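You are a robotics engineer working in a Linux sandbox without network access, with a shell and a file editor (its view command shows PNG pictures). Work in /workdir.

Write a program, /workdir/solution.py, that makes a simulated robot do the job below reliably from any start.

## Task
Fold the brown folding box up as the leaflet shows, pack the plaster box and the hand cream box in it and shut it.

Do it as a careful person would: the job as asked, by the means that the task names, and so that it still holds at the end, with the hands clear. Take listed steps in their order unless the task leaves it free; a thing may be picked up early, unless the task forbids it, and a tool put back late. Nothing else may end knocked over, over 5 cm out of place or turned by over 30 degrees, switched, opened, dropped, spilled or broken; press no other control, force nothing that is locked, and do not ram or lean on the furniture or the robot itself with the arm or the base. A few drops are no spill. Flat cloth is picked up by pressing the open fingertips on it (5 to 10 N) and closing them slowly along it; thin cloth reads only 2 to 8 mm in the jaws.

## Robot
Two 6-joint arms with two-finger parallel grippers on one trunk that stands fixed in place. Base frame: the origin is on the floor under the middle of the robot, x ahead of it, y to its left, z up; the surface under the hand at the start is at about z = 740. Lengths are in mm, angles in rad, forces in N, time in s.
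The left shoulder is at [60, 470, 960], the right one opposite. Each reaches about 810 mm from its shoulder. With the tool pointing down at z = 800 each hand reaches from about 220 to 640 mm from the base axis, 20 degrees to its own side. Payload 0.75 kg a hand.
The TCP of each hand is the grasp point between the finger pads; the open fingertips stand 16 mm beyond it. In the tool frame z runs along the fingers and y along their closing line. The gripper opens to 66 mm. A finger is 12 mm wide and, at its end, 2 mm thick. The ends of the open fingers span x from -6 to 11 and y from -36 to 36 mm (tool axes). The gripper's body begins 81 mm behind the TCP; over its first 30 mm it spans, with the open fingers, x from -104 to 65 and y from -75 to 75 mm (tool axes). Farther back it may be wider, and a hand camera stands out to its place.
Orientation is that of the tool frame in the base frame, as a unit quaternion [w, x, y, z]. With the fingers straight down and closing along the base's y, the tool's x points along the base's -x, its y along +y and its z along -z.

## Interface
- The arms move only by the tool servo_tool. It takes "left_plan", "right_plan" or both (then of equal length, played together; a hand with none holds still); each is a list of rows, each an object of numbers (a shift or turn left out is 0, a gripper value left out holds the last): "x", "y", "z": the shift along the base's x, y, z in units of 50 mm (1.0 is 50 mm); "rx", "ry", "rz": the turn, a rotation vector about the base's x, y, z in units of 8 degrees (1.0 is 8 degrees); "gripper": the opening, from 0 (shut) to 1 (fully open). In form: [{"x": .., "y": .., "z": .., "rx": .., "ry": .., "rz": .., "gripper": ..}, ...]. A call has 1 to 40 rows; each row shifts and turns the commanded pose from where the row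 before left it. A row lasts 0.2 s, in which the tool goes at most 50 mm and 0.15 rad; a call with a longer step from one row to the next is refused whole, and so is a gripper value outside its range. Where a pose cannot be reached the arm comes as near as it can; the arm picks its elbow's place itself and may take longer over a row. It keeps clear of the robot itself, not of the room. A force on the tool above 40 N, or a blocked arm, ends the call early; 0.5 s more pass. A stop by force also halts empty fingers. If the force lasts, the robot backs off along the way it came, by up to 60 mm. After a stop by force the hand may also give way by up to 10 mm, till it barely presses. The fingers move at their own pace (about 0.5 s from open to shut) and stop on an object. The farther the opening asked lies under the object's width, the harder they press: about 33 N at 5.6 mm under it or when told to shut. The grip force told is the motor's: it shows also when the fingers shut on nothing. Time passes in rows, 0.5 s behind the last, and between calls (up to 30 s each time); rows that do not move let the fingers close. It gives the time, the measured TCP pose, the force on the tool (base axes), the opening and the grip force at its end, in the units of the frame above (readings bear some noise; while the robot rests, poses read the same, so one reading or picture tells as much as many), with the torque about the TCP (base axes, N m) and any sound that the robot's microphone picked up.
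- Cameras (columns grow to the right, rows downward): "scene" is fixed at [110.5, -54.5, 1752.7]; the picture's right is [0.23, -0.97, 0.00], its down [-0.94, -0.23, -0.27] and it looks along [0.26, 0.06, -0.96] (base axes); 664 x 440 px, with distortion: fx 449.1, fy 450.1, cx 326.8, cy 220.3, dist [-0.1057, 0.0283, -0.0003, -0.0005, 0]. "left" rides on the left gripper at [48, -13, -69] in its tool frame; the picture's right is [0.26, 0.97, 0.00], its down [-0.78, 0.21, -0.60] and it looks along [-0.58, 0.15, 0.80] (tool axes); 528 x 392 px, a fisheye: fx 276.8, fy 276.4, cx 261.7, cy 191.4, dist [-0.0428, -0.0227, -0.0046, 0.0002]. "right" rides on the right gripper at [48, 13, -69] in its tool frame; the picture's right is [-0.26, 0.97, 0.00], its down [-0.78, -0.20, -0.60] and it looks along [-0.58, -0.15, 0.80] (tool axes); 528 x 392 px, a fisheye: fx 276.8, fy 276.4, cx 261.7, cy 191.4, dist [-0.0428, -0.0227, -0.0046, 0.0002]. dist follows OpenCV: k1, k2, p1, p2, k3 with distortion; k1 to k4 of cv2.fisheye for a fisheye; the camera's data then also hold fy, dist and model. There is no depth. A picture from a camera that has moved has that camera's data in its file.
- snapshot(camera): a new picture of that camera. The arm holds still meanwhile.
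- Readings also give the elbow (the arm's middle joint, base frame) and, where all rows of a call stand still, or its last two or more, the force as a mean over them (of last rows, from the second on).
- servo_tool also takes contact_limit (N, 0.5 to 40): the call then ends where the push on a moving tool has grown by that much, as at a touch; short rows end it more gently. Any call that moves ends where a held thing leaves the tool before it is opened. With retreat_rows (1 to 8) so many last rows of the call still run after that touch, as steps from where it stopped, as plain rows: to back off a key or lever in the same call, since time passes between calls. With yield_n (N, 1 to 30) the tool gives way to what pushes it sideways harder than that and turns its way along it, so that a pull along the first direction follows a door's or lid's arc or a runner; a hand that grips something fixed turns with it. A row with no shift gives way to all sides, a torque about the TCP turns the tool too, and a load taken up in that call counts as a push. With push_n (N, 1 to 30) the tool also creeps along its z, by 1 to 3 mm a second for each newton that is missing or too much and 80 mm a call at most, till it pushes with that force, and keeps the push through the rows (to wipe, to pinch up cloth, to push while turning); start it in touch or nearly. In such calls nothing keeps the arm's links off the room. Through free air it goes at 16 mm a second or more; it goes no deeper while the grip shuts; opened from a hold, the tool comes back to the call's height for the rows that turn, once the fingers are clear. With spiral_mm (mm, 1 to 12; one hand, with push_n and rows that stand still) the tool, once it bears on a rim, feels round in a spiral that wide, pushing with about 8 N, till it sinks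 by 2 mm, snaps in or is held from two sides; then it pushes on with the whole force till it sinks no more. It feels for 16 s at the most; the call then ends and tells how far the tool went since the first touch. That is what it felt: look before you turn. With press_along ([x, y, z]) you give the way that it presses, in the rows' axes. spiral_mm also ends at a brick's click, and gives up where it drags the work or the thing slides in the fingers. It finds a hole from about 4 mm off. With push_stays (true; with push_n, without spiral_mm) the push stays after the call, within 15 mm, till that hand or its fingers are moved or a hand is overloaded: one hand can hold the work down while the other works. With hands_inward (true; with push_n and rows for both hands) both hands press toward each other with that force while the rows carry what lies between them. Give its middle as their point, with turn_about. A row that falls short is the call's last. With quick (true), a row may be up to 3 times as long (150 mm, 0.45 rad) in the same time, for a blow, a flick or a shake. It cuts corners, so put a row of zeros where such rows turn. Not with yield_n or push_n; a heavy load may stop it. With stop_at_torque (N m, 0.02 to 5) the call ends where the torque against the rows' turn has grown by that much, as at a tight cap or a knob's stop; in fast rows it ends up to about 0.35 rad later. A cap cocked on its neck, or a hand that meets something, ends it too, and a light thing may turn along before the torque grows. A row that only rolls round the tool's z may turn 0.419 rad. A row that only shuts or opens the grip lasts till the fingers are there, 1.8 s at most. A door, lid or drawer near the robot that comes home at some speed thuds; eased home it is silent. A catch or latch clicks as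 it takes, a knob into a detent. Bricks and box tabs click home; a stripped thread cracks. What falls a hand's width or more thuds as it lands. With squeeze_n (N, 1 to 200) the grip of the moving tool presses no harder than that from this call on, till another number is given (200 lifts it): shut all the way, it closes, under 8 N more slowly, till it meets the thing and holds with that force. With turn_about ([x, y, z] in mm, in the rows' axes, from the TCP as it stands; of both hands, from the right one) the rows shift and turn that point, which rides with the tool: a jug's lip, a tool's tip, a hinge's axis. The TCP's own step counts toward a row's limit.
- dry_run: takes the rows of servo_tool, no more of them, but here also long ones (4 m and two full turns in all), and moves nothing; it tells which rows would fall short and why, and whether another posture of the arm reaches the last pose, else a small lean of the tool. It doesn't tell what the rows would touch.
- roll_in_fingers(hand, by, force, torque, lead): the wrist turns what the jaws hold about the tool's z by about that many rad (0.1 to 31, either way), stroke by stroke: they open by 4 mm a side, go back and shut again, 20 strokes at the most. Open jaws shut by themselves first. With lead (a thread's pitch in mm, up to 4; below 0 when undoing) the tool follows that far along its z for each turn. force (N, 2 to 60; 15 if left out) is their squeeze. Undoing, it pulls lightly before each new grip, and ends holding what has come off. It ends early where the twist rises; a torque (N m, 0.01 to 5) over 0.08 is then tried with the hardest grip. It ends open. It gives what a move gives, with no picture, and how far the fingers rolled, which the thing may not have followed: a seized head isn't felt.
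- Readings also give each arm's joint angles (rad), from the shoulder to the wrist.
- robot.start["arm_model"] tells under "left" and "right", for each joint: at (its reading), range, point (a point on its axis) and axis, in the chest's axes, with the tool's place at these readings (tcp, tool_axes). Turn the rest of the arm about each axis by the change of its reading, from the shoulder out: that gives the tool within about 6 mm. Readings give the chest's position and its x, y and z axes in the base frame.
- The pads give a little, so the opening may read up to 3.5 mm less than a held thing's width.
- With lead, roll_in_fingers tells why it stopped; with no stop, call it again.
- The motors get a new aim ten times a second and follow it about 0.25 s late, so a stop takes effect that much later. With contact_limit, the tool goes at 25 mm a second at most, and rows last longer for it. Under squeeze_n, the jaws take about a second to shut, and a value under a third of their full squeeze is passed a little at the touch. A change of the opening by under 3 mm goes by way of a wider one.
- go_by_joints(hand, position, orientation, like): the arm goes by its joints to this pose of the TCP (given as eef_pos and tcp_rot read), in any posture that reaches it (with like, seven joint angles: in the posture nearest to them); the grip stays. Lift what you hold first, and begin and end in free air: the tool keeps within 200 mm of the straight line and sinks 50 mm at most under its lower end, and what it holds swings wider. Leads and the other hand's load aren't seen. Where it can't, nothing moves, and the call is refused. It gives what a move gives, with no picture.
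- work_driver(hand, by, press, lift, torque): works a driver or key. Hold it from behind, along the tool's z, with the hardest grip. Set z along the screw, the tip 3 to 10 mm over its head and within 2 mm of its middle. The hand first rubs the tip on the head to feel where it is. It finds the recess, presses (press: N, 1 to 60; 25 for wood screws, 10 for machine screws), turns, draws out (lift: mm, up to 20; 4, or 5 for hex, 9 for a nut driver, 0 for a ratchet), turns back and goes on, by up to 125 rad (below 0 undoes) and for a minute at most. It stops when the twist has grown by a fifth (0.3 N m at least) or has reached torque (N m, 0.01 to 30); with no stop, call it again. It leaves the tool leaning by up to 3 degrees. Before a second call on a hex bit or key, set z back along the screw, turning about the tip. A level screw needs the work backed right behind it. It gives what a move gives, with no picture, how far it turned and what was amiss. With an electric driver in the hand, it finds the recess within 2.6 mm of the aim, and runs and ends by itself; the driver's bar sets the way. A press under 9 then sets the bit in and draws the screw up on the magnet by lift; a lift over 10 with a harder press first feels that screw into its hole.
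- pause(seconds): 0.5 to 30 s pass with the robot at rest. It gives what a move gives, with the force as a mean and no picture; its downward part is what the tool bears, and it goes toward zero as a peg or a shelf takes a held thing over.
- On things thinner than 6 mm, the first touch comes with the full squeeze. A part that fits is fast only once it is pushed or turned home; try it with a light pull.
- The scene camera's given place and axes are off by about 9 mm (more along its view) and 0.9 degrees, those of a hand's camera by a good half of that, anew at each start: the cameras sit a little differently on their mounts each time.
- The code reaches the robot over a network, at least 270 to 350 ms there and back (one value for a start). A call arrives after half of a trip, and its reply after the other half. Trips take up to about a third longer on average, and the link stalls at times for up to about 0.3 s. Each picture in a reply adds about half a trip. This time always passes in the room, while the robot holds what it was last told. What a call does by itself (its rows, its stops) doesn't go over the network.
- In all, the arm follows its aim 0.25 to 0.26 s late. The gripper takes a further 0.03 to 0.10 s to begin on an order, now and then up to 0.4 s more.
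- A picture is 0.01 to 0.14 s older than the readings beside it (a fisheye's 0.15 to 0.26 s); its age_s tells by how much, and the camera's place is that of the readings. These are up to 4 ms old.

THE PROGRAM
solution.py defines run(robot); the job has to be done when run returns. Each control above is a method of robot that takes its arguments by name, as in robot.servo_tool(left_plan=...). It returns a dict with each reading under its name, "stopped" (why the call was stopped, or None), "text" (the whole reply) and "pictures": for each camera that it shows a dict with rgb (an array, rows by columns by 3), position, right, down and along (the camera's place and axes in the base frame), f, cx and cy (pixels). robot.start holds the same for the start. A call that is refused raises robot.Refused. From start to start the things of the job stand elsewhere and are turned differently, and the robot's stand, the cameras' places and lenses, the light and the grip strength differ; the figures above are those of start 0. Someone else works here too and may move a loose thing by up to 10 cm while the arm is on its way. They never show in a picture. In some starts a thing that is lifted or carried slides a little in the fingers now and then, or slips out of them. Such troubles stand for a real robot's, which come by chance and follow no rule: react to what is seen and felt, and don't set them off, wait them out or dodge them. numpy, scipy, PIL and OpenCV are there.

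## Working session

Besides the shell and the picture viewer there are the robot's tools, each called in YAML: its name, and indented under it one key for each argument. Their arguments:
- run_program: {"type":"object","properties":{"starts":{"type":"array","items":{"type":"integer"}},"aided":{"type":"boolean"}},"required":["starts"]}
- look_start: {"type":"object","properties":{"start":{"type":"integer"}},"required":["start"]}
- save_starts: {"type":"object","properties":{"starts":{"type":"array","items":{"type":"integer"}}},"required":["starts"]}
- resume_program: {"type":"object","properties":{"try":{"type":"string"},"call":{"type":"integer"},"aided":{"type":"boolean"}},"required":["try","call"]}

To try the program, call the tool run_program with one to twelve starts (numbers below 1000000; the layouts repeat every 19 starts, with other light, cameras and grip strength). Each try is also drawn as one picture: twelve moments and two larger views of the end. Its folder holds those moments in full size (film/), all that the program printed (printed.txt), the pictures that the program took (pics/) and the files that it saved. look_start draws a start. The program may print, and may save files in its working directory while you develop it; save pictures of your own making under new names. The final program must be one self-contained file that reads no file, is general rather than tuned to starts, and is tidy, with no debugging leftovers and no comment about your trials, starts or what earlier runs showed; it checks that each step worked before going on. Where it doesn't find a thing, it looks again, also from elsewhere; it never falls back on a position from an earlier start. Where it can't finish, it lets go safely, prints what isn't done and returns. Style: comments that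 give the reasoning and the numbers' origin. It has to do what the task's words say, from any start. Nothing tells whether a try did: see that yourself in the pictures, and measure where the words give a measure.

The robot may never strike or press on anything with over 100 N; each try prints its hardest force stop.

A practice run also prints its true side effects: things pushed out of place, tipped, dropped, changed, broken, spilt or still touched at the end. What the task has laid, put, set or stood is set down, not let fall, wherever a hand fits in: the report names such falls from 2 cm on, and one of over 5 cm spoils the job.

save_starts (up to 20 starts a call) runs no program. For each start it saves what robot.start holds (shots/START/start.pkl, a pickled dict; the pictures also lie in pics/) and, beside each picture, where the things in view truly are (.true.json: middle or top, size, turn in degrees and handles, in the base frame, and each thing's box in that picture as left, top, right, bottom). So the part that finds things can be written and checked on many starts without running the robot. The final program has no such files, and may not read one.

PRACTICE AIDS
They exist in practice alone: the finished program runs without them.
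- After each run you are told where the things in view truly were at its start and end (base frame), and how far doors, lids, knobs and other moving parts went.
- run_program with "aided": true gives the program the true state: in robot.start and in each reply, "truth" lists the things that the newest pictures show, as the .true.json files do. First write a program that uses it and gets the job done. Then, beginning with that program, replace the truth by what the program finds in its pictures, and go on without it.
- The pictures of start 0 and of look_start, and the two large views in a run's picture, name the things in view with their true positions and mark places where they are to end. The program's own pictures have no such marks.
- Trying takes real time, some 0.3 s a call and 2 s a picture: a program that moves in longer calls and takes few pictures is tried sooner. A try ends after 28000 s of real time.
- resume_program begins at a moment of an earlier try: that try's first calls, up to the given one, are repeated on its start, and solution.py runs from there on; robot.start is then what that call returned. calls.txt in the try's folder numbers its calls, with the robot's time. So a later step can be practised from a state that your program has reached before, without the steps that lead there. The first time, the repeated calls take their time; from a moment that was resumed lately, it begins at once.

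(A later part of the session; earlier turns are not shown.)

run_program:
  starts: [28,30,31,33,35,37,38,46]
  aided: true

```text
start 28: the program ran to its end; ended at 1079 s after 423 calls; force stops 0; side effects: none; picture: runs/081_start28/film.png
truly, at the start (base frame, mm): brown folding box middle [422.0, 66.0, 741.0], turned 4.0 degrees; plaster box middle [495.0, -320.0, 751.0], turned -171.0 degrees; brown folding box inside top [422.0, 68.0, 743.0], turned 4.0 degrees; hand cream box middle [576.0, -211.0, 753.0], turned 147.0 degrees; brown folding box left back ear middle [302.0, 161.0, 741.0], turned to 0.0 degrees (shut 90.0, open 0.0); brown folding box left side middle [309.0, 59.0, 741.0], turned to -0.0 degrees (shut 90.0, open 0.0); brown folding box back wall middle [415.0, 169.0, 741.0], turned to -0.0 degrees (shut 90.0, open 0.0); brown folding box left front ear middle [316.0, -44.0, 741.0], turned to -0.0 degrees (shut 90.0, open 0.0); brown folding box left lid wing middle [307.0, 263.0, 741.0], turned to 0.0 degrees (shut 90.0, open 0.0); brown folding box inner wall middle [432.0, -96.0, 741.0], turned to -0.0 degrees (shut 90.0, open 0.0); brown folding box lid middle [409.0, 267.0, 741.0], turned to 0.0 degrees (shut 90.0, open 0.0); brown folding box wall top middle [430.0, -67.0, 741.0], turned to -0.0 degrees (shut 90.0, open 0.0); brown folding box front wall middle [428.0, -37.0, 741.0], turned to -0.0 degrees (shut 90.0, open 0.0); brown folding box right back ear middle [528.0, 175.0, 741.0], turned to 0.0 degrees (shut 90.0, open 0.0); brown folding box right side middle [535.0, 73.0, 741.0], turned to -0.0 degrees (shut 90.0, open 0.0); brown folding box right lid wing middle [511.0, 277.0, 741.0], turned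 to 0.0 degrees (shut 90.0, open 0.0)
truly, at the end (base frame, mm): brown folding box wall top middle [405.0, -17.0, 794.0], turned to 93.9 degrees (shut 90.0, open 0.0); brown folding box front wall middle [405.0, -20.0, 768.0], turned to 89.5 degrees (shut 90.0, open 0.0); brown folding box back wall middle [397.0, 134.0, 768.0], turned to 87.8 degrees (shut 90.0, open 0.0); brown folding box inner wall middle [405.0, -13.0, 768.0], turned to 85.4 degrees (shut 90.0, open 0.0); brown folding box lid flap middle [405.0, -9.0, 766.0], turned to 84.9 degrees (shut 90.0, open 0.0); brown folding box lid middle [401.0, 64.0, 791.0], turned to 94.8 degrees (shut 90.0, open 0.0); brown folding box right lid wing middle [482.0, 66.0, 771.0], turned to 92.9 degrees (shut 90.0, open 0.0); brown folding box right side middle [488.0, 61.0, 768.0], turned to 90.1 degrees (shut 90.0, open 0.0); brown folding box left side middle [315.0, 52.0, 768.0], turned to 90.1 degrees (shut 90.0, open 0.0); leaflet middle [765.0, 157.0, 873.0], turned -93.0 degrees; green face cloth middle [508.0, 533.0, 758.0], its own corners [[429.0, 535.0, 745.0], [511.0, 465.0, 743.0], [656.0, 580.0, 743.0], [406.0, 582.0, 743.0]], 39% lying open; yellow-taped parcel middle [388.0, -435.0, 761.0], turned -93.0 degrees
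truly, parts that move: brown folding box left back ear turns from 90 (shut) to 0 (open) degrees: 0 at the start, -70.6 to 152.5 on the way, 89.5 at the end; brown folding box left side turns from 90 (shut) to 0 (open) degrees: -0 at the start, -0.1 to 160.7 on the way, 90.1 at the end; brown folding box back wall turns from 90 (shut) to 0 (open) degrees: -0 at the start, -1.7 to 90.5 on the way, 87.8 at the end; brown folding box left front ear turns from 90 (shut) to 0 (open) degrees: -0 at the start, -77.7 to 150.2 on the way, 89.6 at the end; brown folding box left lid wing turns from 90 (shut) to 0 (open) degrees: 0 at the start, 0 to 157.2 on the way, 93.1 at the end; brown folding box inner wall turns from 90 (shut) to 0 (open) degrees: -0 at the start, -2.3 to 108.5 on the way, 85.4 at the end; brown folding box lid turns from 90 (shut) to 0 (open) degrees: 0 at the start, -0.6 to 94.8 on the way, 94.8 at the end; brown folding box wall top turns from 90 (shut) to 0 (open) degrees: -0 at the start, -0.9 to 97.3 on the way, 93.9 at the end
Trying to fold and lock the front wall: the front wall is at -1 degrees.

start 30: the program ran to its end; ended at 924 s after 369 calls; force stops 0; side effects: order box front is still touched; order box roll is still touched; order box right dust is still touched; picture: runs/081_start30/film.png
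truly, at the start (base frame, mm): brown folding box middle [403.0, 169.0, 741.0], turned 10.0 degrees; plaster box middle [488.0, -129.0, 751.0], turned 141.0 degrees; brown folding box inside top [403.0, 171.0, 743.0], turned 10.0 degrees; hand cream box middle [372.0, -137.0, 753.0], turned -65.0 degrees; brown folding box back wall middle [385.0, 271.0, 741.0], turned to -0.0 degrees (shut 90.0, open 0.0); brown folding box right side middle [514.0, 189.0, 741.0], turned to -0.0 degrees (shut 90.0, open 0.0); brown folding box right back ear middle [497.0, 290.0, 741.0], turned to 0.0 degrees (shut 90.0, open 0.0); brown folding box left side middle [292.0, 150.0, 741.0], turned to -0.0 degrees (shut 90.0, open 0.0); brown folding box front wall middle [421.0, 68.0, 741.0], turned to -0.0 degrees (shut 90.0, open 0.0); brown folding box left back ear middle [274.0, 251.0, 741.0], turned to 0.0 degrees (shut 90.0, open 0.0); brown folding box right front ear middle [532.0, 88.0, 741.0], turned to -0.0 degrees (shut 90.0, open 0.0); brown folding box wall top middle [426.0, 38.0, 741.0], turned to -0.0 degrees (shut 90.0, open 0.0); brown folding box lid middle [368.0, 368.0, 741.0], turned to 0.0 degrees (shut 90.0, open 0.0); brown folding box left front ear middle [309.0, 49.0, 741.0], turned to -0.0 degrees (shut 90.0, open 0.0); brown folding box right lid wing middle [468.0, 389.0, 741.0], turned to 0.0 degrees (shut 90.0, open 0.0); brown folding box inner wall middle [431.0, 9.0, 741.0], turned to -0.0 degrees (shut 90.0, open 0.0)
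truly, at the end (base frame, mm): brown folding box middle [381.0, 73.0, 744.0], turned 1.0 degrees; plaster box middle [535.0, -173.0, 751.0], turned 135.0 degrees; brown folding box inside top [381.0, 74.0, 745.0], turned 1.0 degrees; hand cream box middle [320.0, -223.0, 753.0], turned -61.0 degrees; brown folding box wall top middle [383.0, -3.0, 795.0], turned to 86.6 degrees (shut 90.0, open 0.0); brown folding box front wall middle [383.0, -5.0, 768.0], turned to 89.4 degrees (shut 90.0, open 0.0); brown folding box inner wall middle [383.0, 2.0, 769.0], turned to 92.6 degrees (shut 90.0, open 0.0); brown folding box right lid wing middle [458.0, 261.0, 816.0], turned to 90.9 degrees (shut 90.0, open 0.0); brown folding box lid middle [377.0, 264.0, 796.0], turned to -2.7 degrees (shut 90.0, open 0.0); brown folding box lid flap middle [374.0, 352.0, 825.0], turned to -16.4 degrees (shut 90.0, open 0.0); brown folding box right side middle [468.0, 74.0, 771.0], turned to 90.1 degrees (shut 90.0, open 0.0); brown folding box left side middle [295.0, 70.0, 771.0], turned to 90.1 degrees (shut 90.0, open 0.0); brown folding box right back ear middle [436.0, 147.0, 773.0], turned to 89.2 degrees (shut 90.0, open 0.0); brown folding box back wall middle [379.0, 173.0, 758.0], turned to 23.0 degrees (shut 90.0, open 0.0); brown folding box left lid wing middle [294.0, 257.0, 816.0], turned to 86.9 degrees (shut 90.0, open 0.0); brown folding box left back ear middle [322.0, 145.0, 773.0], turned to 88.1 degrees (shut 90.0, open 0.0)
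truly, parts that move: brown folding box back wall turns from 90 (shut) to 0 (open) degrees: -0 at the start, -1.7 to 90.5 on the way, 23 at the end; brown folding box right side turns from 90 (shut) to 0 (open) degrees: -0 at the start, -0 to 160.2 on the way, 90.1 at the end; brown folding box right back ear turns from 90 (shut) to 0 (open) degrees: 0 at the start, -71.3 to 151.1 on the way, 89.2 at the end; brown folding box left side turns from 90 (shut) to 0 (open) degrees: -0 at the start, -0 to 160.4 on the way, 90.1 at the end; brown folding box front wall turns from 90 (shut) to 0 (open) degrees: -0 at the start, -0 to 90.5 on the way, 89.4 at the end; brown folding box left back ear turns from 90 (shut) to 0 (open) degrees: 0 at the start, -70.2 to 149.9 on the way, 88.1 at the end; brown folding box right front ear turns from 90 (shut) to 0 (open) degrees: -0 at the start, -76.1 to 149.7 on the way, 89.6 at the end; brown folding box wall top turns from 90 (shut) to 0 (open) degrees: -0 at the start, -0.1 to 97.5 on the way, 86.6 at the end
Trying to fold the far wing in: a move fell short.
Trying to fold the far wing in: a move fell short.
Trying to fold the far wing in: the left hand cannot reach [440. 278. 832.].
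Trying to fold the far wing in: the left hand cannot reach [436. 275. 834.].

start 31: the program ran to its end; ended at 965 s after 380 calls; force stops 0; side effects: order box roll is still touched; picture: runs/081_start31/film.png
truly, at the start (base frame, mm): brown folding box middle [425.0, 147.0, 741.0], turned 23.0 degrees; plaster box middle [501.0, -161.0, 751.0], turned 13.0 degrees; brown folding box inside top [424.0, 148.0, 743.0], turned 23.0 degrees; hand cream box middle [357.0, -140.0, 753.0], turned 13.0 degrees; brown folding box back wall middle [384.0, 242.0, 741.0], turned to -0.0 degrees (shut 90.0, open 0.0); brown folding box lid middle [346.0, 332.0, 741.0], turned to 0.0 degrees (shut 90.0, open 0.0); brown folding box left back ear middle [281.0, 196.0, 741.0], turned to 0.0 degrees (shut 90.0, open 0.0); brown folding box right back ear middle [488.0, 286.0, 741.0], turned to 0.0 degrees (shut 90.0, open 0.0); brown folding box left lid wing middle [250.0, 294.0, 741.0], turned to 0.0 degrees (shut 90.0, open 0.0); brown folding box left side middle [321.0, 102.0, 741.0], turned to -0.0 degrees (shut 90.0, open 0.0); brown folding box right lid wing middle [438.0, 375.0, 741.0], turned to 0.0 degrees (shut 90.0, open 0.0); brown folding box right side middle [529.0, 191.0, 741.0], turned to -0.0 degrees (shut 90.0, open 0.0); brown folding box left front ear middle [362.0, 8.0, 741.0], turned to -0.0 degrees (shut 90.0, open 0.0); yellow-taped parcel middle [338.0, -335.0, 761.0], turned -93.0 degrees; brown folding box lid flap middle [309.0, 418.0, 741.0], turned to 0.0 degrees (shut 90.0, open 0.0); brown folding box front wall middle [466.0, 52.0, 741.0], turned to -0.0 degrees (shut 90.0, open 0.0)
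truly, at the end (base frame, mm): brown folding box middle [386.0, 73.0, 742.0], turned 2.0 degrees; plaster box middle [501.0, -161.0, 751.0], turned 13.0 degrees; brown folding box inside top [386.0, 74.0, 744.0], turned 2.0 degrees; hand cream box middle [356.0, -204.0, 753.0], turned 0.0 degrees; brown folding box wall top middle [388.0, -1.0, 794.0], turned to 91.0 degrees (shut 90.0, open 0.0); brown folding box front wall middle [388.0, -4.0, 768.0], turned to 89.5 degrees (shut 90.0, open 0.0); brown folding box inner wall middle [388.0, 3.0, 768.0], turned to 88.2 degrees (shut 90.0, open 0.0); brown folding box lid flap middle [379.0, 265.0, 920.0], turned to -42.5 degrees (shut 90.0, open 0.0); brown folding box right side middle [472.0, 75.0, 769.0], turned to 90.1 degrees (shut 90.0, open 0.0); brown folding box left side middle [299.0, 69.0, 769.0], turned to 90.2 degrees (shut 90.0, open 0.0); brown folding box right back ear middle [440.0, 148.0, 769.0], turned to 89.5 degrees (shut 90.0, open 0.0); brown folding box left back ear middle [326.0, 144.0, 769.0], turned to 89.6 degrees (shut 90.0, open 0.0); brown folding box back wall middle [383.0, 168.0, 762.0], turned to 45.5 degrees (shut 90.0, open 0.0); brown folding box left lid wing middle [301.0, 196.0, 858.0], turned to 93.9 degrees (shut 90.0, open 0.0); brown folding box lid middle [381.0, 216.0, 847.0], turned to 19.4 degrees (shut 90.0, open 0.0); brown folding box right lid wing middle [483.0, 220.0, 850.0], turned to 0.1 degrees (shut 90.0, open 0.0)
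truly, parts that move: brown folding box back wall turns from 90 (shut) to 0 (open) degrees: -0 at the start, -1.8 to 90.5 on the way, 45.5 at the end; brown folding box lid turns from 90 (shut) to 0 (open) degrees: 0 at the start, -0.7 to 51.3 on the way, 19.4 at the end; brown folding box left back ear turns from 90 (shut) to 0 (open) degrees: 0 at the start, -70.3 to 151.1 on the way, 89.6 at the end; brown folding box right back ear turns from 90 (shut) to 0 (open) degrees: 0 at the start, -72.4 to 150.9 on the way, 89.5 at the end; brown folding box left lid wing turns from 90 (shut) to 0 (open) degrees: 0 at the start, -0.2 to 157.7 on the way, 93.9 at the end; brown folding box left side turns from 90 (shut) to 0 (open) degrees: -0 at the start, -0 to 160.3 on the way, 90.2 at the end; brown folding box right lid wing turns from 90 (shut) to 0 (open) degrees: 0 at the start, 0 to 0.2 on the way, 0.1 at the end; brown folding box right side turns from 90 (shut) to 0 (open) degrees: -0 at the start, -0 to 160.5 on the way, 90.1 at the end
Trying to fold the near wing in: the near wing is at 77 degrees.
Trying to fold the near wing in: the near wing is at 77 degrees.
Trying to fold the near wing in: the near wing is at 77 degrees.
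Trying to fold the near wing in: the near wing is at 76 degrees.

start 33: the program ran to its end; ended at 942 s after 375 calls; force stops 0; side effects: none; picture: runs/081_start33/film.png
truly, at the start (base frame, mm): brown folding box middle [420.0, 68.0, 741.0], turned -14.0 degrees; plaster box middle [548.0, -192.0, 751.0], turned 93.0 degrees; brown folding box inside top [421.0, 70.0, 743.0], turned -14.0 degrees; hand cream box middle [367.0, -225.0, 753.0], turned -145.0 degrees; brown folding box left side middle [310.0, 96.0, 741.0], turned to -0.0 degrees (shut 90.0, open 0.0); brown folding box left back ear middle [336.0, 195.0, 741.0], turned to 0.0 degrees (shut 90.0, open 0.0); brown folding box back wall middle [445.0, 169.0, 741.0], turned to -0.0 degrees (shut 90.0, open 0.0); brown folding box left front ear middle [286.0, -3.0, 741.0], turned to -0.0 degrees (shut 90.0, open 0.0); brown folding box front wall middle [395.0, -32.0, 741.0], turned to -0.0 degrees (shut 90.0, open 0.0); yellow-taped parcel middle [388.0, -335.0, 761.0], turned -93.0 degrees; brown folding box left lid wing middle [371.0, 292.0, 741.0], turned to 0.0 degrees (shut 90.0, open 0.0); brown folding box wall top middle [388.0, -61.0, 741.0], turned to -0.0 degrees (shut 90.0, open 0.0); brown folding box lid middle [469.0, 264.0, 741.0], turned to 0.0 degrees (shut 90.0, open 0.0); brown folding box inner wall middle [381.0, -89.0, 741.0], turned to -0.0 degrees (shut 90.0, open 0.0); brown folding box right side middle [530.0, 41.0, 741.0], turned to -0.0 degrees (shut 90.0, open 0.0); brown folding box right back ear middle [555.0, 140.0, 741.0], turned to 0.0 degrees (shut 90.0, open 0.0)
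truly, at the end (base frame, mm): brown folding box wall top middle [385.0, 6.0, 795.0], turned to 81.4 degrees (shut 90.0, open 0.0); brown folding box back wall middle [383.0, 157.0, 768.0], turned to 87.7 degrees (shut 90.0, open 0.0); brown folding box front wall middle [385.0, 2.0, 768.0], turned to 89.5 degrees (shut 90.0, open 0.0); brown folding box inner wall middle [385.0, 9.0, 769.0], turned to 97.7 degrees (shut 90.0, open 0.0); brown folding box lid flap middle [385.0, 14.0, 769.0], turned to 86.1 degrees (shut 90.0, open 0.0); brown folding box lid middle [384.0, 86.0, 793.0], turned to 93.7 degrees (shut 90.0, open 0.0); brown folding box right lid wing middle [465.0, 85.0, 772.0], turned to 92.5 degrees (shut 90.0, open 0.0); brown folding box left lid wing middle [303.0, 82.0, 772.0], turned to 92.9 degrees (shut 90.0, open 0.0); brown folding box left side middle [298.0, 78.0, 768.0], turned to 90.2 degrees (shut 90.0, open 0.0); brown folding box right side middle [471.0, 80.0, 768.0], turned to 90.2 degrees (shut 90.0, open 0.0); yellow-taped parcel middle [388.0, -335.0, 761.0], turned -93.0 degrees; leaflet middle [754.0, 92.0, 873.0], turned -93.0 degrees; orange-taped parcel middle [388.0, -428.0, 766.0], turned -87.0 degrees
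truly, parts that move: brown folding box left side turns from 90 (shut) to 0 (open) degrees: -0 at the start, -0 to 160.5 on the way, 90.2 at the end; brown folding box left back ear turns from 90 (shut) to 0 (open) degrees: 0 at the start, -70.1 to 151.1 on the way, 89.5 at the end; brown folding box back wall turns from 90 (shut) to 0 (open) degrees: -0 at the start, -1.7 to 90.5 on the way, 87.7 at the end; brown folding box left front ear turns from 90 (shut) to 0 (open) degrees: -0 at the start, -76.9 to 147.9 on the way, 89.6 at the end; brown folding box front wall turns from 90 (shut) to 0 (open) degrees: -0 at the start, -0 to 90.5 on the way, 89.5 at the end; brown folding box left lid wing turns from 90 (shut) to 0 (open) degrees: 0 at the start, 0 to 157.2 on the way, 92.9 at the end; brown folding box wall top turns from 90 (shut) to 0 (open) degrees: -0 at the start, -0.1 to 97.9 on the way, 81.4 at the end; brown folding box lid turns from 90 (shut) to 0 (open) degrees: 0 at the start, -0.5 to 93.7 on the way, 93.7 at the end

start 35: the program ran to its end; ended at 981 s after 379 calls; force stops 0; side effects: none; picture: runs/081_start35/film.png
truly, at the start (base frame, mm): brown folding box middle [362.0, 34.0, 741.0], turned 5.0 degrees; plaster box middle [445.0, -274.0, 751.0], turned 85.0 degrees; brown folding box inside top [362.0, 36.0, 743.0], turned 5.0 degrees; hand cream box middle [326.0, -396.0, 753.0], turned -168.0 degrees; brown folding box inner wall middle [375.0, -128.0, 741.0], turned to -0.0 degrees (shut 90.0, open 0.0); brown folding box left side middle [249.0, 25.0, 741.0], turned to -0.0 degrees (shut 90.0, open 0.0); brown folding box wall top middle [373.0, -99.0, 741.0], turned to -0.0 degrees (shut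 90.0, open 0.0); brown folding box left front ear middle [258.0, -77.0, 741.0], turned to -0.0 degrees (shut 90.0, open 0.0); brown folding box front wall middle [370.0, -69.0, 741.0], turned to -0.0 degrees (shut 90.0, open 0.0); brown folding box left back ear middle [241.0, 127.0, 741.0], turned to 0.0 degrees (shut 90.0, open 0.0); yellow-taped parcel middle [338.0, -485.0, 761.0], turned -93.0 degrees; brown folding box back wall middle [354.0, 137.0, 741.0], turned to -0.0 degrees (shut 90.0, open 0.0); brown folding box right front ear middle [483.0, -59.0, 741.0], turned to -0.0 degrees (shut 90.0, open 0.0); brown folding box right side middle [475.0, 43.0, 741.0], turned to -0.0 degrees (shut 90.0, open 0.0); brown folding box left lid wing middle [244.0, 230.0, 741.0], turned to 0.0 degrees (shut 90.0, open 0.0); brown folding box right back ear middle [467.0, 145.0, 741.0], turned to 0.0 degrees (shut 90.0, open 0.0)
truly, at the end (base frame, mm): brown folding box wall top middle [382.0, -8.0, 795.0], turned to 86.2 degrees (shut 90.0, open 0.0); brown folding box back wall middle [367.0, 143.0, 768.0], turned to 87.7 degrees (shut 90.0, open 0.0); brown folding box front wall middle [382.0, -11.0, 768.0], turned to 89.5 degrees (shut 90.0, open 0.0); brown folding box inner wall middle [381.0, -4.0, 769.0], turned to 93.1 degrees (shut 90.0, open 0.0); brown folding box lid flap middle [381.0, 1.0, 770.0], turned to 86.5 degrees (shut 90.0, open 0.0); brown folding box lid middle [374.0, 73.0, 793.0], turned to 93.3 degrees (shut 90.0, open 0.0); brown folding box left lid wing middle [294.0, 62.0, 773.0], turned to 93.6 degrees (shut 90.0, open 0.0); brown folding box right lid wing middle [455.0, 77.0, 773.0], turned to 92.7 degrees (shut 90.0, open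 0.0); brown folding box left side middle [289.0, 57.0, 768.0], turned to 90.1 degrees (shut 90.0, open 0.0); brown folding box right side middle [460.0, 74.0, 768.0], turned to 91.2 degrees (shut 90.0, open 0.0); green face cloth middle [458.0, 483.0, 758.0], its own corners [[379.0, 485.0, 744.0], [461.0, 415.0, 743.0], [606.0, 530.0, 743.0], [354.0, 533.0, 743.0]], 39% lying open; leaflet middle [788.0, 51.0, 873.0], turned -94.0 degrees; yellow-taped parcel middle [338.0, -485.0, 761.0], turned -93.0 degrees
truly, parts that move: brown folding box inner wall turns from 90 (shut) to 0 (open) degrees: -0 at the start, -2.1 to 110.5 on the way, 93.1 at the end; brown folding box left side turns from 90 (shut) to 0 (open) degrees: -0 at the start, -0 to 160.6 on the way, 90.1 at the end; brown folding box wall top turns from 90 (shut) to 0 (open) degrees: -0 at the start, -0.7 to 97.6 on the way, 86.2 at the end; brown folding box left front ear turns from 90 (shut) to 0 (open) degrees: -0 at the start, -77.4 to 148.2 on the way, 89.6 at the end; brown folding box front wall turns from 90 (shut) to 0 (open) degrees: -0 at the start, -0.1 to 90.5 on the way, 89.5 at the end; brown folding box left back ear turns from 90 (shut) to 0 (open) degrees: 0 at the start, -71.3 to 151.3 on the way, 89.5 at the end; brown folding box back wall turns from 90 (shut) to 0 (open) degrees: -0 at the start, -1.6 to 90.5 on the way, 87.7 at the end; brown folding box right front ear turns from 90 (shut) to 0 (open) degrees: -0 at the start, -75.5 to 149.5 on the way, 89.6 at the end

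start 37: the program ran to its end; ended at 1131 s after 457 calls; force stops 3, the hardest at 42 N; side effects: order box front is still touched; order box flap is still touched; picture: runs/081_start37/film.png
truly, at the start (base frame, mm): brown folding box middle [392.0, 78.0, 741.0], turned 32.0 degrees; plaster box middle [474.0, -170.0, 751.0], turned 173.0 degrees; brown folding box inside top [391.0, 80.0, 743.0], turned 32.0 degrees; hand cream box middle [366.0, -270.0, 753.0], turned 68.0 degrees; brown folding box back wall middle [338.0, 166.0, 741.0], turned to -0.0 degrees (shut 90.0, open 0.0); brown folding box left back ear middle [242.0, 106.0, 741.0], turned to 0.0 degrees (shut 90.0, open 0.0); brown folding box left side middle [296.0, 19.0, 741.0], turned to -0.0 degrees (shut 90.0, open 0.0); brown folding box lid middle [286.0, 249.0, 741.0], turned to -0.0 degrees (shut 90.0, open 0.0); brown folding box right back ear middle [434.0, 225.0, 741.0], turned to 0.0 degrees (shut 90.0, open 0.0); brown folding box right side middle [488.0, 138.0, 741.0], turned to -0.0 degrees (shut 90.0, open 0.0); brown folding box left lid wing middle [198.0, 199.0, 741.0], turned to 0.0 degrees (shut 90.0, open 0.0); brown folding box front wall middle [446.0, -10.0, 741.0], turned to -0.0 degrees (shut 90.0, open 0.0); brown folding box left front ear middle [350.0, -68.0, 741.0], turned to -0.0 degrees (shut 90.0, open 0.0); yellow-taped parcel middle [338.0, -435.0, 761.0], turned -93.0 degrees; brown folding box wall top middle [462.0, -35.0, 741.0], turned to -0.0 degrees (shut 90.0, open 0.0); brown folding box right lid wing middle [372.0, 306.0, 741.0], turned to 0.0 degrees (shut 90.0, open 0.0)
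truly, at the end (base frame, mm): brown folding box middle [393.0, 57.0, 746.0], turned 4.0 degrees; plaster box middle [420.0, 69.0, 758.0], turned -87.0 degrees; brown folding box inside top [393.0, 58.0, 748.0], turned 4.0 degrees; hand cream box middle [352.0, 65.0, 760.0], turned 93.0 degrees; brown folding box front wall middle [398.0, -18.0, 778.0], turned to 90.4 degrees (shut 90.0, open 0.0); brown folding box lid middle [382.0, 228.0, 800.0], turned to 53.3 degrees (shut 90.0, open 0.0); brown folding box inner wall middle [397.0, -11.0, 778.0], turned to 96.8 degrees (shut 90.0, open 0.0); brown folding box wall top middle [397.0, -12.0, 804.0], turned to 82.4 degrees (shut 90.0, open 0.0); brown folding box left front ear middle [340.0, -18.0, 777.0], turned to 90.0 degrees (shut 90.0, open 0.0); brown folding box lid flap middle [381.0, 253.0, 872.0], turned to 86.2 degrees (shut 90.0, open 0.0); brown folding box right lid wing middle [464.0, 219.0, 814.0], turned to 92.7 degrees (shut 90.0, open 0.0); brown folding box left lid wing middle [301.0, 208.0, 814.0], turned to 88.4 degrees (shut 90.0, open 0.0); brown folding box back wall middle [386.0, 160.0, 742.0], turned to 4.1 degrees (shut 90.0, open 0.0); brown folding box right back ear middle [445.0, 136.0, 768.0], turned to 87.9 degrees (shut 90.0, open 0.0); brown folding box left back ear middle [331.0, 130.0, 768.0], turned to 85.4 degrees (shut 90.0, open 0.0); brown folding box left side middle [306.0, 53.0, 773.0], turned to 89.6 degrees (shut 90.0, open 0.0)
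truly, parts that move: brown folding box back wall turns from 90 (shut) to 0 (open) degrees: -0 at the start, -1.7 to 90.5 on the way, 4.1 at the end; brown folding box left back ear turns from 90 (shut) to 0 (open) degrees: 0 at the start, -69.1 to 149.8 on the way, 85.4 at the end; brown folding box left side turns from 90 (shut) to 0 (open) degrees: -0 at the start, -0 to 160.3 on the way, 89.6 at the end; brown folding box lid turns from 90 (shut) to 0 (open) degrees: -0 at the start, -0.5 to 53.8 on the way, 53.3 at the end; brown folding box right back ear turns from 90 (shut) to 0 (open) degrees: 0 at the start, -71.5 to 148.8 on the way, 87.9 at the end; brown folding box right side turns from 90 (shut) to 0 (open) degrees: -0 at the start, -0 to 160.2 on the way, 90.1 at the end; brown folding box left lid wing turns from 90 (shut) to 0 (open) degrees: 0 at the start, -0.2 to 148.7 on the way, 88.4 at the end; brown folding box front wall turns from 90 (shut) to 0 (open) degrees: -0 at the start, -0 to 90.5 on the way, 90.4 at the end
Trying to raise the near side: the near side is at 1 degrees.
Trying to raise the near side: stopped in row 10 (right hand): the force on the tool passed its limit at 40 N (the readings are from after the stop); the commanded pose is now the measured one.
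Trying to shut the lid: stopped in row 17 (left hand): the force on the tool passed its limit at 42 N (the readings are from after the stop); the commanded pose is now the measured one.
Trying to shut the lid: stopped in row 17 (left hand): the force on the tool passed its limit at 42 N (the readings are from after the stop); the commanded pose is now the measured one.

start 38: the program ran to its end; ended at 1045 s after 409 calls; force stops 0; side effects: none; picture: runs/081_start38/film.png
truly, at the start (base frame, mm): brown folding box middle [420.0, 70.0, 741.0], turned 11.0 degrees; plaster box middle [569.0, -234.0, 751.0], turned 138.0 degrees; brown folding box inside top [420.0, 72.0, 743.0], turned 11.0 degrees; hand cream box middle [347.0, -199.0, 753.0], turned -101.0 degrees; brown folding box back wall middle [400.0, 172.0, 741.0], turned to -0.0 degrees (shut 90.0, open 0.0); brown folding box left back ear middle [290.0, 149.0, 741.0], turned to 0.0 degrees (shut 90.0, open 0.0); brown folding box lid middle [381.0, 268.0, 741.0], turned to 0.0 degrees (shut 90.0, open 0.0); brown folding box inner wall middle [452.0, -89.0, 741.0], turned to -0.0 degrees (shut 90.0, open 0.0); brown folding box right back ear middle [511.0, 193.0, 741.0], turned to 0.0 degrees (shut 90.0, open 0.0); brown folding box left side middle [309.0, 48.0, 741.0], turned to -0.0 degrees (shut 90.0, open 0.0); brown folding box left front ear middle [329.0, -52.0, 741.0], turned to -0.0 degrees (shut 90.0, open 0.0); brown folding box wall top middle [446.0, -60.0, 741.0], turned to -0.0 degrees (shut 90.0, open 0.0); brown folding box left lid wing middle [280.0, 251.0, 741.0], turned to 0.0 degrees (shut 90.0, open 0.0); brown folding box right side middle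 [531.0, 92.0, 741.0], turned to -0.0 degrees (shut 90.0, open 0.0); brown folding box right lid wing middle [481.0, 291.0, 741.0], turned to 0.0 degrees (shut 90.0, open 0.0); brown folding box front wall middle [440.0, -31.0, 741.0], turned to -0.0 degrees (shut 90.0, open 0.0)
truly, at the end (base frame, mm): brown folding box wall top middle [397.0, 1.0, 795.0], turned to 81.8 degrees (shut 90.0, open 0.0); brown folding box front wall middle [398.0, -2.0, 768.0], turned to 89.5 degrees (shut 90.0, open 0.0); brown folding box back wall middle [386.0, 152.0, 768.0], turned to 87.7 degrees (shut 90.0, open 0.0); brown folding box inner wall middle [397.0, 5.0, 769.0], turned to 97.3 degrees (shut 90.0, open 0.0); brown folding box lid flap middle [397.0, 9.0, 769.0], turned to 86.0 degrees (shut 90.0, open 0.0); brown folding box lid middle [391.0, 82.0, 793.0], turned to 93.8 degrees (shut 90.0, open 0.0); brown folding box left lid wing middle [311.0, 73.0, 772.0], turned to 93.4 degrees (shut 90.0, open 0.0); brown folding box right lid wing middle [473.0, 85.0, 772.0], turned to 92.5 degrees (shut 90.0, open 0.0); brown folding box left side middle [306.0, 68.0, 768.0], turned to 90.2 degrees (shut 90.0, open 0.0); brown folding box right side middle [478.0, 81.0, 768.0], turned to 90.2 degrees (shut 90.0, open 0.0); green face cloth middle [458.0, 533.0, 758.0], its own corners [[379.0, 535.0, 745.0], [461.0, 465.0, 743.0], [606.0, 580.0, 743.0], [356.0, 582.0, 743.0]], 39% lying open; leaflet middle [736.0, 92.0, 873.0], turned -84.0 degrees; yellow-taped parcel middle [338.0, -435.0, 761.0], turned -93.0 degrees
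truly, parts that move: brown folding box back wall turns from 90 (shut) to 0 (open) degrees: -0 at the start, -1.7 to 90.5 on the way, 87.7 at the end; brown folding box left back ear turns from 90 (shut) to 0 (open) degrees: 0 at the start, -70.9 to 149.3 on the way, 89.5 at the end; brown folding box lid turns from 90 (shut) to 0 (open) degrees: 0 at the start, -0.6 to 93.8 on the way, 93.8 at the end; brown folding box inner wall turns from 90 (shut) to 0 (open) degrees: -0 at the start, -3.2 to 109.2 on the way, 97.3 at the end; brown folding box right back ear turns from 90 (shut) to 0 (open) degrees: 0 at the start, -71.9 to 150.9 on the way, 89.5 at the end; brown folding box left side turns from 90 (shut) to 0 (open) degrees: -0 at the start, -0 to 160.3 on the way, 90.2 at the end; brown folding box left front ear turns from 90 (shut) to 0 (open) degrees: -0 at the start, -76.2 to 148.3 on the way, 89.6 at the end; brown folding box wall top turns from 90 (shut) to 0 (open) degrees: -0 at the start, -0.7 to 97.8 on the way, 81.8 at the end
Trying to pack the hand cream box: stopped in row 9 (right hand): the held thing left the tool; the commanded pose is now the measured one.

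start 46: the program ran to its end; ended at 1070 s after 440 calls; force stops 4, the hardest at 41 N; side effects: order box front is still touched; order box flap is still touched; picture: runs/081_start46/film.png
truly, at the start (base frame, mm): brown folding box middle [420.0, 134.0, 741.0], turned -33.0 degrees; plaster box middle [509.0, -188.0, 751.0], turned -29.0 degrees; brown folding box inside top [421.0, 135.0, 743.0], turned -33.0 degrees; hand cream box middle [346.0, -104.0, 753.0], turned 2.0 degrees; brown folding box inner wall middle [332.0, -3.0, 741.0], turned to -0.0 degrees (shut 90.0, open 0.0); brown folding box wall top middle [348.0, 22.0, 741.0], turned to -0.0 degrees (shut 90.0, open 0.0); brown folding box right front ear middle [460.0, -13.0, 741.0], turned to -0.0 degrees (shut 90.0, open 0.0); brown folding box front wall middle [364.0, 47.0, 741.0], turned to -0.0 degrees (shut 90.0, open 0.0); yellow-taped parcel middle [338.0, -335.0, 761.0], turned -93.0 degrees; brown folding box left front ear middle [270.0, 108.0, 741.0], turned to -0.0 degrees (shut 90.0, open 0.0); brown folding box left side middle [325.0, 195.0, 741.0], turned to -0.0 degrees (shut 90.0, open 0.0); brown folding box right side middle [515.0, 73.0, 741.0], turned to -0.0 degrees (shut 90.0, open 0.0); brown folding box back wall middle [476.0, 221.0, 741.0], turned to -0.0 degrees (shut 90.0, open 0.0); brown folding box left back ear middle [380.0, 281.0, 741.0], turned to 0.0 degrees (shut 90.0, open 0.0); orange-taped parcel middle [338.0, -428.0, 766.0], turned -87.0 degrees; brown folding box right back ear middle [570.0, 160.0, 741.0], turned to 0.0 degrees (shut 90.0, open 0.0)
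truly, at the end (base frame, mm): brown folding box middle [399.0, 53.0, 746.0], turned 2.0 degrees; plaster box middle [426.0, 66.0, 758.0], turned 92.0 degrees; brown folding box inside top [399.0, 55.0, 748.0], turned 2.0 degrees; hand cream box middle [360.0, 62.0, 760.0], turned -87.0 degrees; brown folding box front wall middle [401.0, -22.0, 777.0], turned to 90.5 degrees (shut 90.0, open 0.0); brown folding box lid middle [395.0, 225.0, 799.0], turned to 53.9 degrees (shut 90.0, open 0.0); brown folding box inner wall middle [401.0, -14.0, 778.0], turned to 96.5 degrees (shut 90.0, open 0.0); brown folding box wall top middle [401.0, -16.0, 804.0], turned to 82.7 degrees (shut 90.0, open 0.0); brown folding box left front ear middle [344.0, -20.0, 777.0], turned to 90.8 degrees (shut 90.0, open 0.0); brown folding box lid flap middle [394.0, 249.0, 870.0], turned to 89.5 degrees (shut 90.0, open 0.0); brown folding box right lid wing middle [476.0, 212.0, 814.0], turned to 92.4 degrees (shut 90.0, open 0.0); brown folding box left lid wing middle [313.0, 208.0, 814.0], turned to 88.6 degrees (shut 90.0, open 0.0); brown folding box back wall middle [397.0, 156.0, 741.0], turned to 3.5 degrees (shut 90.0, open 0.0); brown folding box right back ear middle [454.0, 130.0, 768.0], turned to 88.2 degrees (shut 90.0, open 0.0); brown folding box left back ear middle [340.0, 127.0, 768.0], turned to 87.6 degrees (shut 90.0, open 0.0); brown folding box left side middle [313.0, 52.0, 773.0], turned to 89.8 degrees (shut 90.0, open 0.0)
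truly, parts that move: brown folding box inner wall turns from 90 (shut) to 0 (open) degrees: -0 at the start, -0.5 to 108.5 on the way, 96.5 at the end; brown folding box wall top turns from 90 (shut) to 0 (open) degrees: -0 at the start, -0.3 to 97.6 on the way, 82.7 at the end; brown folding box right front ear turns from 90 (shut) to 0 (open) degrees: -0 at the start, -76.7 to 150.5 on the way, 90 at the end; brown folding box front wall turns from 90 (shut) to 0 (open) degrees: -0 at the start, -0 to 90.5 on the way, 90.5 at the end; brown folding box left front ear turns from 90 (shut) to 0 (open) degrees: -0 at the start, -77.2 to 148.9 on the way, 90.8 at the end; brown folding box left side turns from 90 (shut) to 0 (open) degrees: -0 at the start, -0 to 160.6 on the way, 89.8 at the end; brown folding box right side turns from 90 (shut) to 0 (open) degrees: -0 at the start, -0 to 160.4 on the way, 90 at the end; brown folding box back wall turns from 90 (shut) to 0 (open) degrees: -0 at the start, -1.7 to 90.5 on the way, 3.5 at the end
Trying to shut the lid: stopped in row 16 (left hand): the force on the tool passed its limit at 40 N (the readings are from after the stop); the commanded pose is now the measured one.
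Trying to shut the lid: stopped in row 17 (left hand): the force on the tool passed its limit at 41 N (the readings are from after the stop); the commanded pose is now the measured one.
Trying to shut the lid: stopped in row 16 (left hand): the force on the tool passed its limit at 41 N (the readings are from after the stop); the commanded pose is now the measured one.
Trying to shut the lid: stopped in row 16 (left hand): the force on the tool passed its limit at 41 N (the readings are from after the stop); the commanded pose is now the measured one.
```

```bash
cd /workdir; E=1 dev/sm 081; N=30 dev/fr 081
```

```text
## 081_start28 423  14 shut the lid t=1011
230 Trouble('the front wall is at -1 degrees') ['fold_front:284', 'raise_front:208', 'require:129']
423 END {front 90 top 94 inner 85 back 88 lid 95 flap 85 NS 90 NFE 90 NBE 90 NW 93 FS 90 FFE 90 FBE 90 FW 93 x 401 y 58 yaw 3}
## 081_start30 310  9 fold the near wing in t=784
329 Trouble('a move fell short') ['fold_wing:368', 'twist:346']
335 Trouble('a move fell short') ['stand_by:62']
351 OutOfReach('the left hand cannot reach [440. 278. 832.]') ['fold_wing:368', 'twist:346']
369 OutOfReach('the left hand cannot reach [436. 275. 834.]') ['fold_wing:368', 'twist:346']
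369 EXC SystemError('enough') ['go:104', 'attempt:68', 'let_go:100']
369 END {front 89 top 87 inner 93 back 23 lid -3 flap -16 NS 90 NFE 90 NBE 88 NW 87 FS 90 FFE 90 FBE 89 FW 91 x 381 y 74 yaw 1}
## 081_start31 281  8 raise the back wall t=705
296 Trouble('the near wing is at 77 degrees') ['fold_wing:370', 'require:129']
321 Trouble('the near wing is at 77 degrees') ['fold_wing:370', 'require:129']
355 Trouble('the near wing is at 77 degrees') ['fold_wing:370', 'require:129']
380 Trouble('the near wing is at 76 degrees') ['fold_wing:370', 'require:129']
380 EXC SystemError('enough') ['go:104', 'attempt:68', 'let_go:100']
380 END {front 90 top 91 inner 88 back 46 lid 19 flap -42 NS 90 NFE 90 NBE 90 NW 94 FS 90 FFE 90 FBE 90 FW 0 x 386 y 74 yaw 2}
## 081_start33 375  14 shut the lid t=895
375 END {front 90 top 81 inner 98 back 88 lid 94 flap 86 NS 90 NFE 90 NBE 90 NW 93 FS 90 FFE 90 FBE 90 FW 92 x 384 y 80 yaw 1}
## 081_start35 379  14 shut the lid t=964
379 END {front 90 top 86 inner 93 back 88 lid 93 flap 86 NS 90 NFE 90 NBE 90 NW 94 FS 91 FFE 90 FBE 90 FW 93 x 375 y 67 yaw 5}
## 081_start37 434  13 pack the plaster box t=1045
132 Trouble('the near side is at 1 degrees') ['raise_side:149', 'require:129']
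147 Trouble('stopped in row 10 (right hand): the force on the tool passed its limit at 40 N ['raise_side:115', 'pry:104', 'braced:80']
437 Trouble('stopped in row 17 (left hand): the force on the tool passed its limit at 42 N ['shut:400']
457 Trouble('stopped in row 17 (left hand): the force on the tool passed its limit at 42 N ['shut:400']
457 EXC SystemError('enough') ['go:104', 'attempt:68', 'let_go:100']
457 END {front 90 top 82 inner 97 back 4 lid 54 flap 86 NS 90 NFE 90 NBE 85 NW 88 FS 90 FFE 90 FBE 88 FW 93 x 393 y 58 yaw 4}
## 081_start38 409  14 shut the lid t=965
337 Trouble('stopped in row 9 (right hand): the held thing left the tool; the commanded pose is now the measured one') ['pack:200', 'carry:156']
409 END {front 90 top 82 inner 97 back 88 lid 94 flap 86 NS 90 NFE 90 NBE 90 NW 93 FS 90 FFE 90 FBE 90 FW 92 x 392 y 76 yaw 4}
## 081_start46 377  13 pack the plaster box t=929
380 Trouble('stopped in row 16 (left hand): the force on the tool passed its limit at 40 N ['shut:400']
400 Trouble('stopped in row 17 (left hand): the force on the tool passed its limit at 41 N ['shut:400']
420 Trouble('stopped in row 16 (left hand): the force on the tool passed its limit at 41 N ['shut:400']
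440 Trouble('stopped in row 16 (left hand): the force on the tool passed its limit at 41 N ['shut:400']
440 EXC SystemError('enough') ['go:104', 'attempt:68', 'let_go:100']
440 END {front 90 top 83 inner 96 back 4 lid 54 flap 90 NS 90 NFE 91 NBE 88 NW 89 FS 90 FFE 90 FBE 88 FW 92 x 399 y 54 yaw 1}
## 081_start28:  [see t2][see t2][see t2][see t7]
## 081_start30:  [see t2][104 f16 t51 i14][107 f2 t26 i2][see t28][202 f-0 t12 i-2][203 f63 t46 i9][see t53][207 f34 t27 i3][220 f74 t38 i6][226 f90 t40][226 t53 i10][226 t65 i12][226 t75][227 f87 t94][62 t95]
## 081_start31:  [see t2][104 f20 t48 i13][107 f5 t24 i0][see t30][202 f-0 t12 i-4][203 f65 t44 i8][206 f67 t43][see t48][207 f36 t25 i1][220 f77 t34 i4][226 f90 t41][226 t54 i9][226 t67 i10][226 t80][227 f87 t95 i13]
## 081_start33:  [104 t8 i-2][see t6][104 f21 t43 i13][107 f6 t21 i-0][see t30][202 f-0 t12 i-3][203 f66 t41 i8][205 t39][206 f68][see t45][207 f36 t22 i1][220 f76 t31 i4][226 f90 t36][226 t49 i9][226 t66][226 t82][227 f88 t97 i12]
## 081_start35:  [see t4][104 f15 t51 i14][107 f1 t26 i2][see t27][202 t11 i-2][203 f62 t47 i9][see t54][207 f33 t27 i3][220 f74 t37 i6][226 f90][226 t52 i10][226 t65][226 t79][227 f87 t96 i13][242 i27]
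## 081_start37:  [see t5][104 f17 t50 i14][106 t52][107 f3 t25 i-0][see t30][202 f-0 t13 i-3][203 f64 t47 i8][see t52][207 f34 t26 i1][220 f76 t36 i4][226 f90 t41][226 t55 i9][226 t68][226 t82][227 f87 t96 i13][242 i24]
## 081_start38:  [see t3][104 f18 t48 i14][106 t50][107 f4 t24 i-0][see t28][202 f-0 t13 i-3][203 f63 t47 i8][205 f65 t45][see t50][207 f34 t26 i1][220 f75 t35 i4][226 f90 t40][226 t51 i9][226 t66][226 t77][227 f88 t97 i11][62 i13]
## 081_start46:  [104 t9][see t9][104 f26 t38 i14][107 f8 t17 i2][see t20][202 f0 t11 i-0][203 f71 t32 i9][see t38][207 f38 t19 i3][220 f79 t25 i6][226 f90 t34 i8][226 t46 i12][226 t64][226 t78][227 f89 t95][235 t97][242 i22]
```

```bash
cd /workdir; for s in 46 37 33 35 28; do echo "# $s"; grep -E "see.*flap" runs/081_start$s/log.txt | head -4 | cut -c1-120 | tail -3; grep -E "shut:(399|400|401)" runs/081_start$s/log.txt | head -2 | sed 's/stopped in.*/stop/'| cut -c1-150; done
```

```text
# 46
315    see err [ 1.5 -0.3  0.6] lid -6/2~1 flap -16/-36~4 FW 96/92~1 267/276 44/45 260/264
330    see err [ 1.4 -0.9  0.7] back 31/28~1 lid 1/6~2 flap 63/57~9 287/296 43/46 251/258
388    see err [ 1.7 -1.2  0.6] back 21/19~1 lid 21/24~2 flap 59/57~3 294/296 70/73 292/296
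379 shut:399 L(3,205,72) e(0,-1,1) F(-2,0,2) w66 lid=4
380 shut:400 L(18,123,69) e(15,47,-2) F(1,1,1) w66 back=3 lid=54 flap=88 box(399,54,2,3) cream(358,59,19,-88,3) plaster(425,65,17,92,3) ! stop
# 37
376    see err [ 6.7 -2.8 -0.8] lid 10/8~0 flap -38/-34~3 FW 96/93~1 258/259 38/40 205/207
391    see err [ 6.5 -2.7 -0.6] back 32/32~1 lid 11/10~2 flap 55/55~1 286/287 39/40 211/214
445    see err [ 6.4 -2.6 -0.7] back 20/19~1 lid 23/24~2 flap 55/55~1 295/297 62/68 186/198
436 shut:399 L(3,207,69) e(0,1,-2) F(-2,1,2) w66 back=26 lid=6 cream(344,76,16,94,0) plaster(411,81,14,-86,0)
437 shut:400 L(18,115,67) e(15,38,-4) F(1,1,2) w66 front=90 back=3 lid=54 flap=85 box(405,49,6,3) cream(364,54,20,95,3) plaster(431,60,18,-85,3) ! sto
# 33
298    see err [ 4.9 -5.8 -0.4] lid 18/20~0 flap -39/-40~2 FW 96/93~1 256/258 34/36 203/207
313    see err [ 4.9 -7.2 -0.6] back 35/34~1 lid 22/23~2 flap 53/55~1 296/300 31/38 220/223
360    see err [ 4.5 -4.4 -0.7] lid 65/66~1 flap 51/54~7 5/12 160/165
356 shut:399 L(2,205,71) e(-1,-1,0) F(-2,0,1) w66 
357 shut:400 L(3,76,70) e(0,0,-1) F(-2,3,2) w66 back=88 lid=34
# 35
296    see err [ 1.6 -4.2 -0.1] lid 21/20~0 flap -40/-38~2 FW 96/93~2 241/241 33/34 185/205
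311    see err [ 1.6 -3.5 -0.1] back 34/34~2 lid 22/21~2 flap 54/55~1 280/282 32/33 216/230
364    see err [ 1.5 -2.8 -0.1] lid 65/65~0 flap 57/54~7 11/15 175/188
360 shut:399 L(1,207,71) e(-2,1,0) F(-1,1,1) w66 
361 shut:400 L(3,78,71) e(0,2,0) F(-2,3,1) w65 back=87 lid=32
# 28
347    see err [1.6 2.  0.2] lid 18/18~0 flap -41/-38~2 FW 96/93~2 237/239 27/27 152/170
362    see err [1.8 1.9 0.1] back 34/35~1 lid 19/18~2 flap 54/55~2 271/275 27/27 156/175
408    see err [2.8 2.9 0.8] lid 69/67~1 flap 8/55~10 4/21 155/160
404 shut:399 L(1,208,71) e(-2,2,0) F(-1,1,2) w65 back=24 lid=30 box(394,61,4,0) cream(359,64,16,-87,0) plaster(424,72,14,-87,0)
405 shut:400 L(4,77,70) e(1,1,-1) F(-1,3,1) w65 back=82 lid=42
```

```bash
cd /workdir; A=310 B=336 W=230 dev/lg 081_start30 let_go | head -22; grep -E "see.*(NW|lid)" runs/081_start31/log.txt | head -4 | cut -c1-140
```

```text
## /workdir/runs/081_start30
310    see err [ 0.3 -3.9  0.2] lid -7/3~1 flap -10/-18~3 NW 89/87~9 261/269 32/33 253/255
310 == MARK 9 fold the near wing in t=784
311 stand_by:62 L(-58,230,269) e(-1,0,-1) F(3,-1,1) R(-1,-116,126) e(-1,1,-1) F(3,2,-2) w65 top=82 box(395,72,3,0)
312 slide_tray:50 R(-88,-3,24) e(-2,0,0) F(1,2,1) w40 
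313 slide_tray:51 R(-84,-2,24) e(1,0,0) F(-2,-4,0) w1.9 g25 box(399,74,4,0)
314 slide_tray:52 R(-84,0,26) e(1,3,2) F(-1,-2,0) w1.9 g25 box(385,84,2,0)
315 slide_tray:53 R(-84,-2,26) e(1,1,2) F(1,2,-1) w40 
319    see err [ 0.1 -3.5  0.4] 234/256 49/50 267/276
320 hold_front:297 R(-1,-72,70) e(-1,1,2) F(-2,-2,1) 
321 hold_front:298 R(2,-73,57) e(2,-1,0) F(3,4,22) box(385,84,2,3)
322 twist:340 L(121,273,180) e(0,0,0) F(-2,-1,1) w50 [R(4,2,22)] top=83 inner=96
325    see err [ 0.7 -6.9 -0.5] back 42/40~2 lid -0/3~3 77/106 17/30 275/276
326 twist:342 L(120,191,106) e(-1,-1,0) F(-3,1,1) w50 [R(2,2,22)] 
327 twist:343 L(122,191,106) e(1,0,0) F(3,-1,0) w2.0 g25 [R(3,2,23)] lid=2
328 twist:346 L(49,175,120) e(-2,-1,-1) F(1,-2,0) w2.1 g26 [R(2,0,23)] back=33 lid=8 FW=143 box(384,82,2,2)
329 twist:346 L(49,187,113) e(3,4,-1) F(5,1,2) w4.7 g25 [R(-1,-1,23)] top=87 inner=93 back=43 lid=-16 flap=-29 ! left hand out of reach, approached as far as the arm can: row 39 (row 39: joint 4 at its end (1 is at the shoulder); 
329 TROUBLE Trouble('a move fell short') ['fold_wing:368', 'twist:346']
335 stand_by:62 L(-11,216,172) e(46,-14,-98) F(0,2,-1) w30 R(-9,-147,83) e(-9,-30,-45) F(1,0,-2)  ! left hand out of reach, approached as far as the arm can: row 2 (row 2: the arm can't take that pose from this posture; short by 2
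335 TROUBLE Trouble('a move fell short') ['stand_by:62']
Trying to fold the far wing in: a move fell short.
Trying to fold the far wing in: the left hand cannot reach [440. 278. 832.].
281    see err [-1.1 -3.6  0.1] back 49/47~1 lid 26/27~1 217/228 33/35 261/265
285    see err [-1.5 -3.2  0.3] back 48/47~1 lid 27/27~1 175/177 33/34 240/244
296    see err [-1.1 -1.7  0.2] lid 17/21~0 flap -39/-39~2 NW 77/94~1 289/290 34/35 273/276
304    see err [-1.1 -2.5  0.3] back 45/45~1 lid 20/21~1 flap -39/-39~2 NW 76/94~1 306/309 45/47 285/287
```

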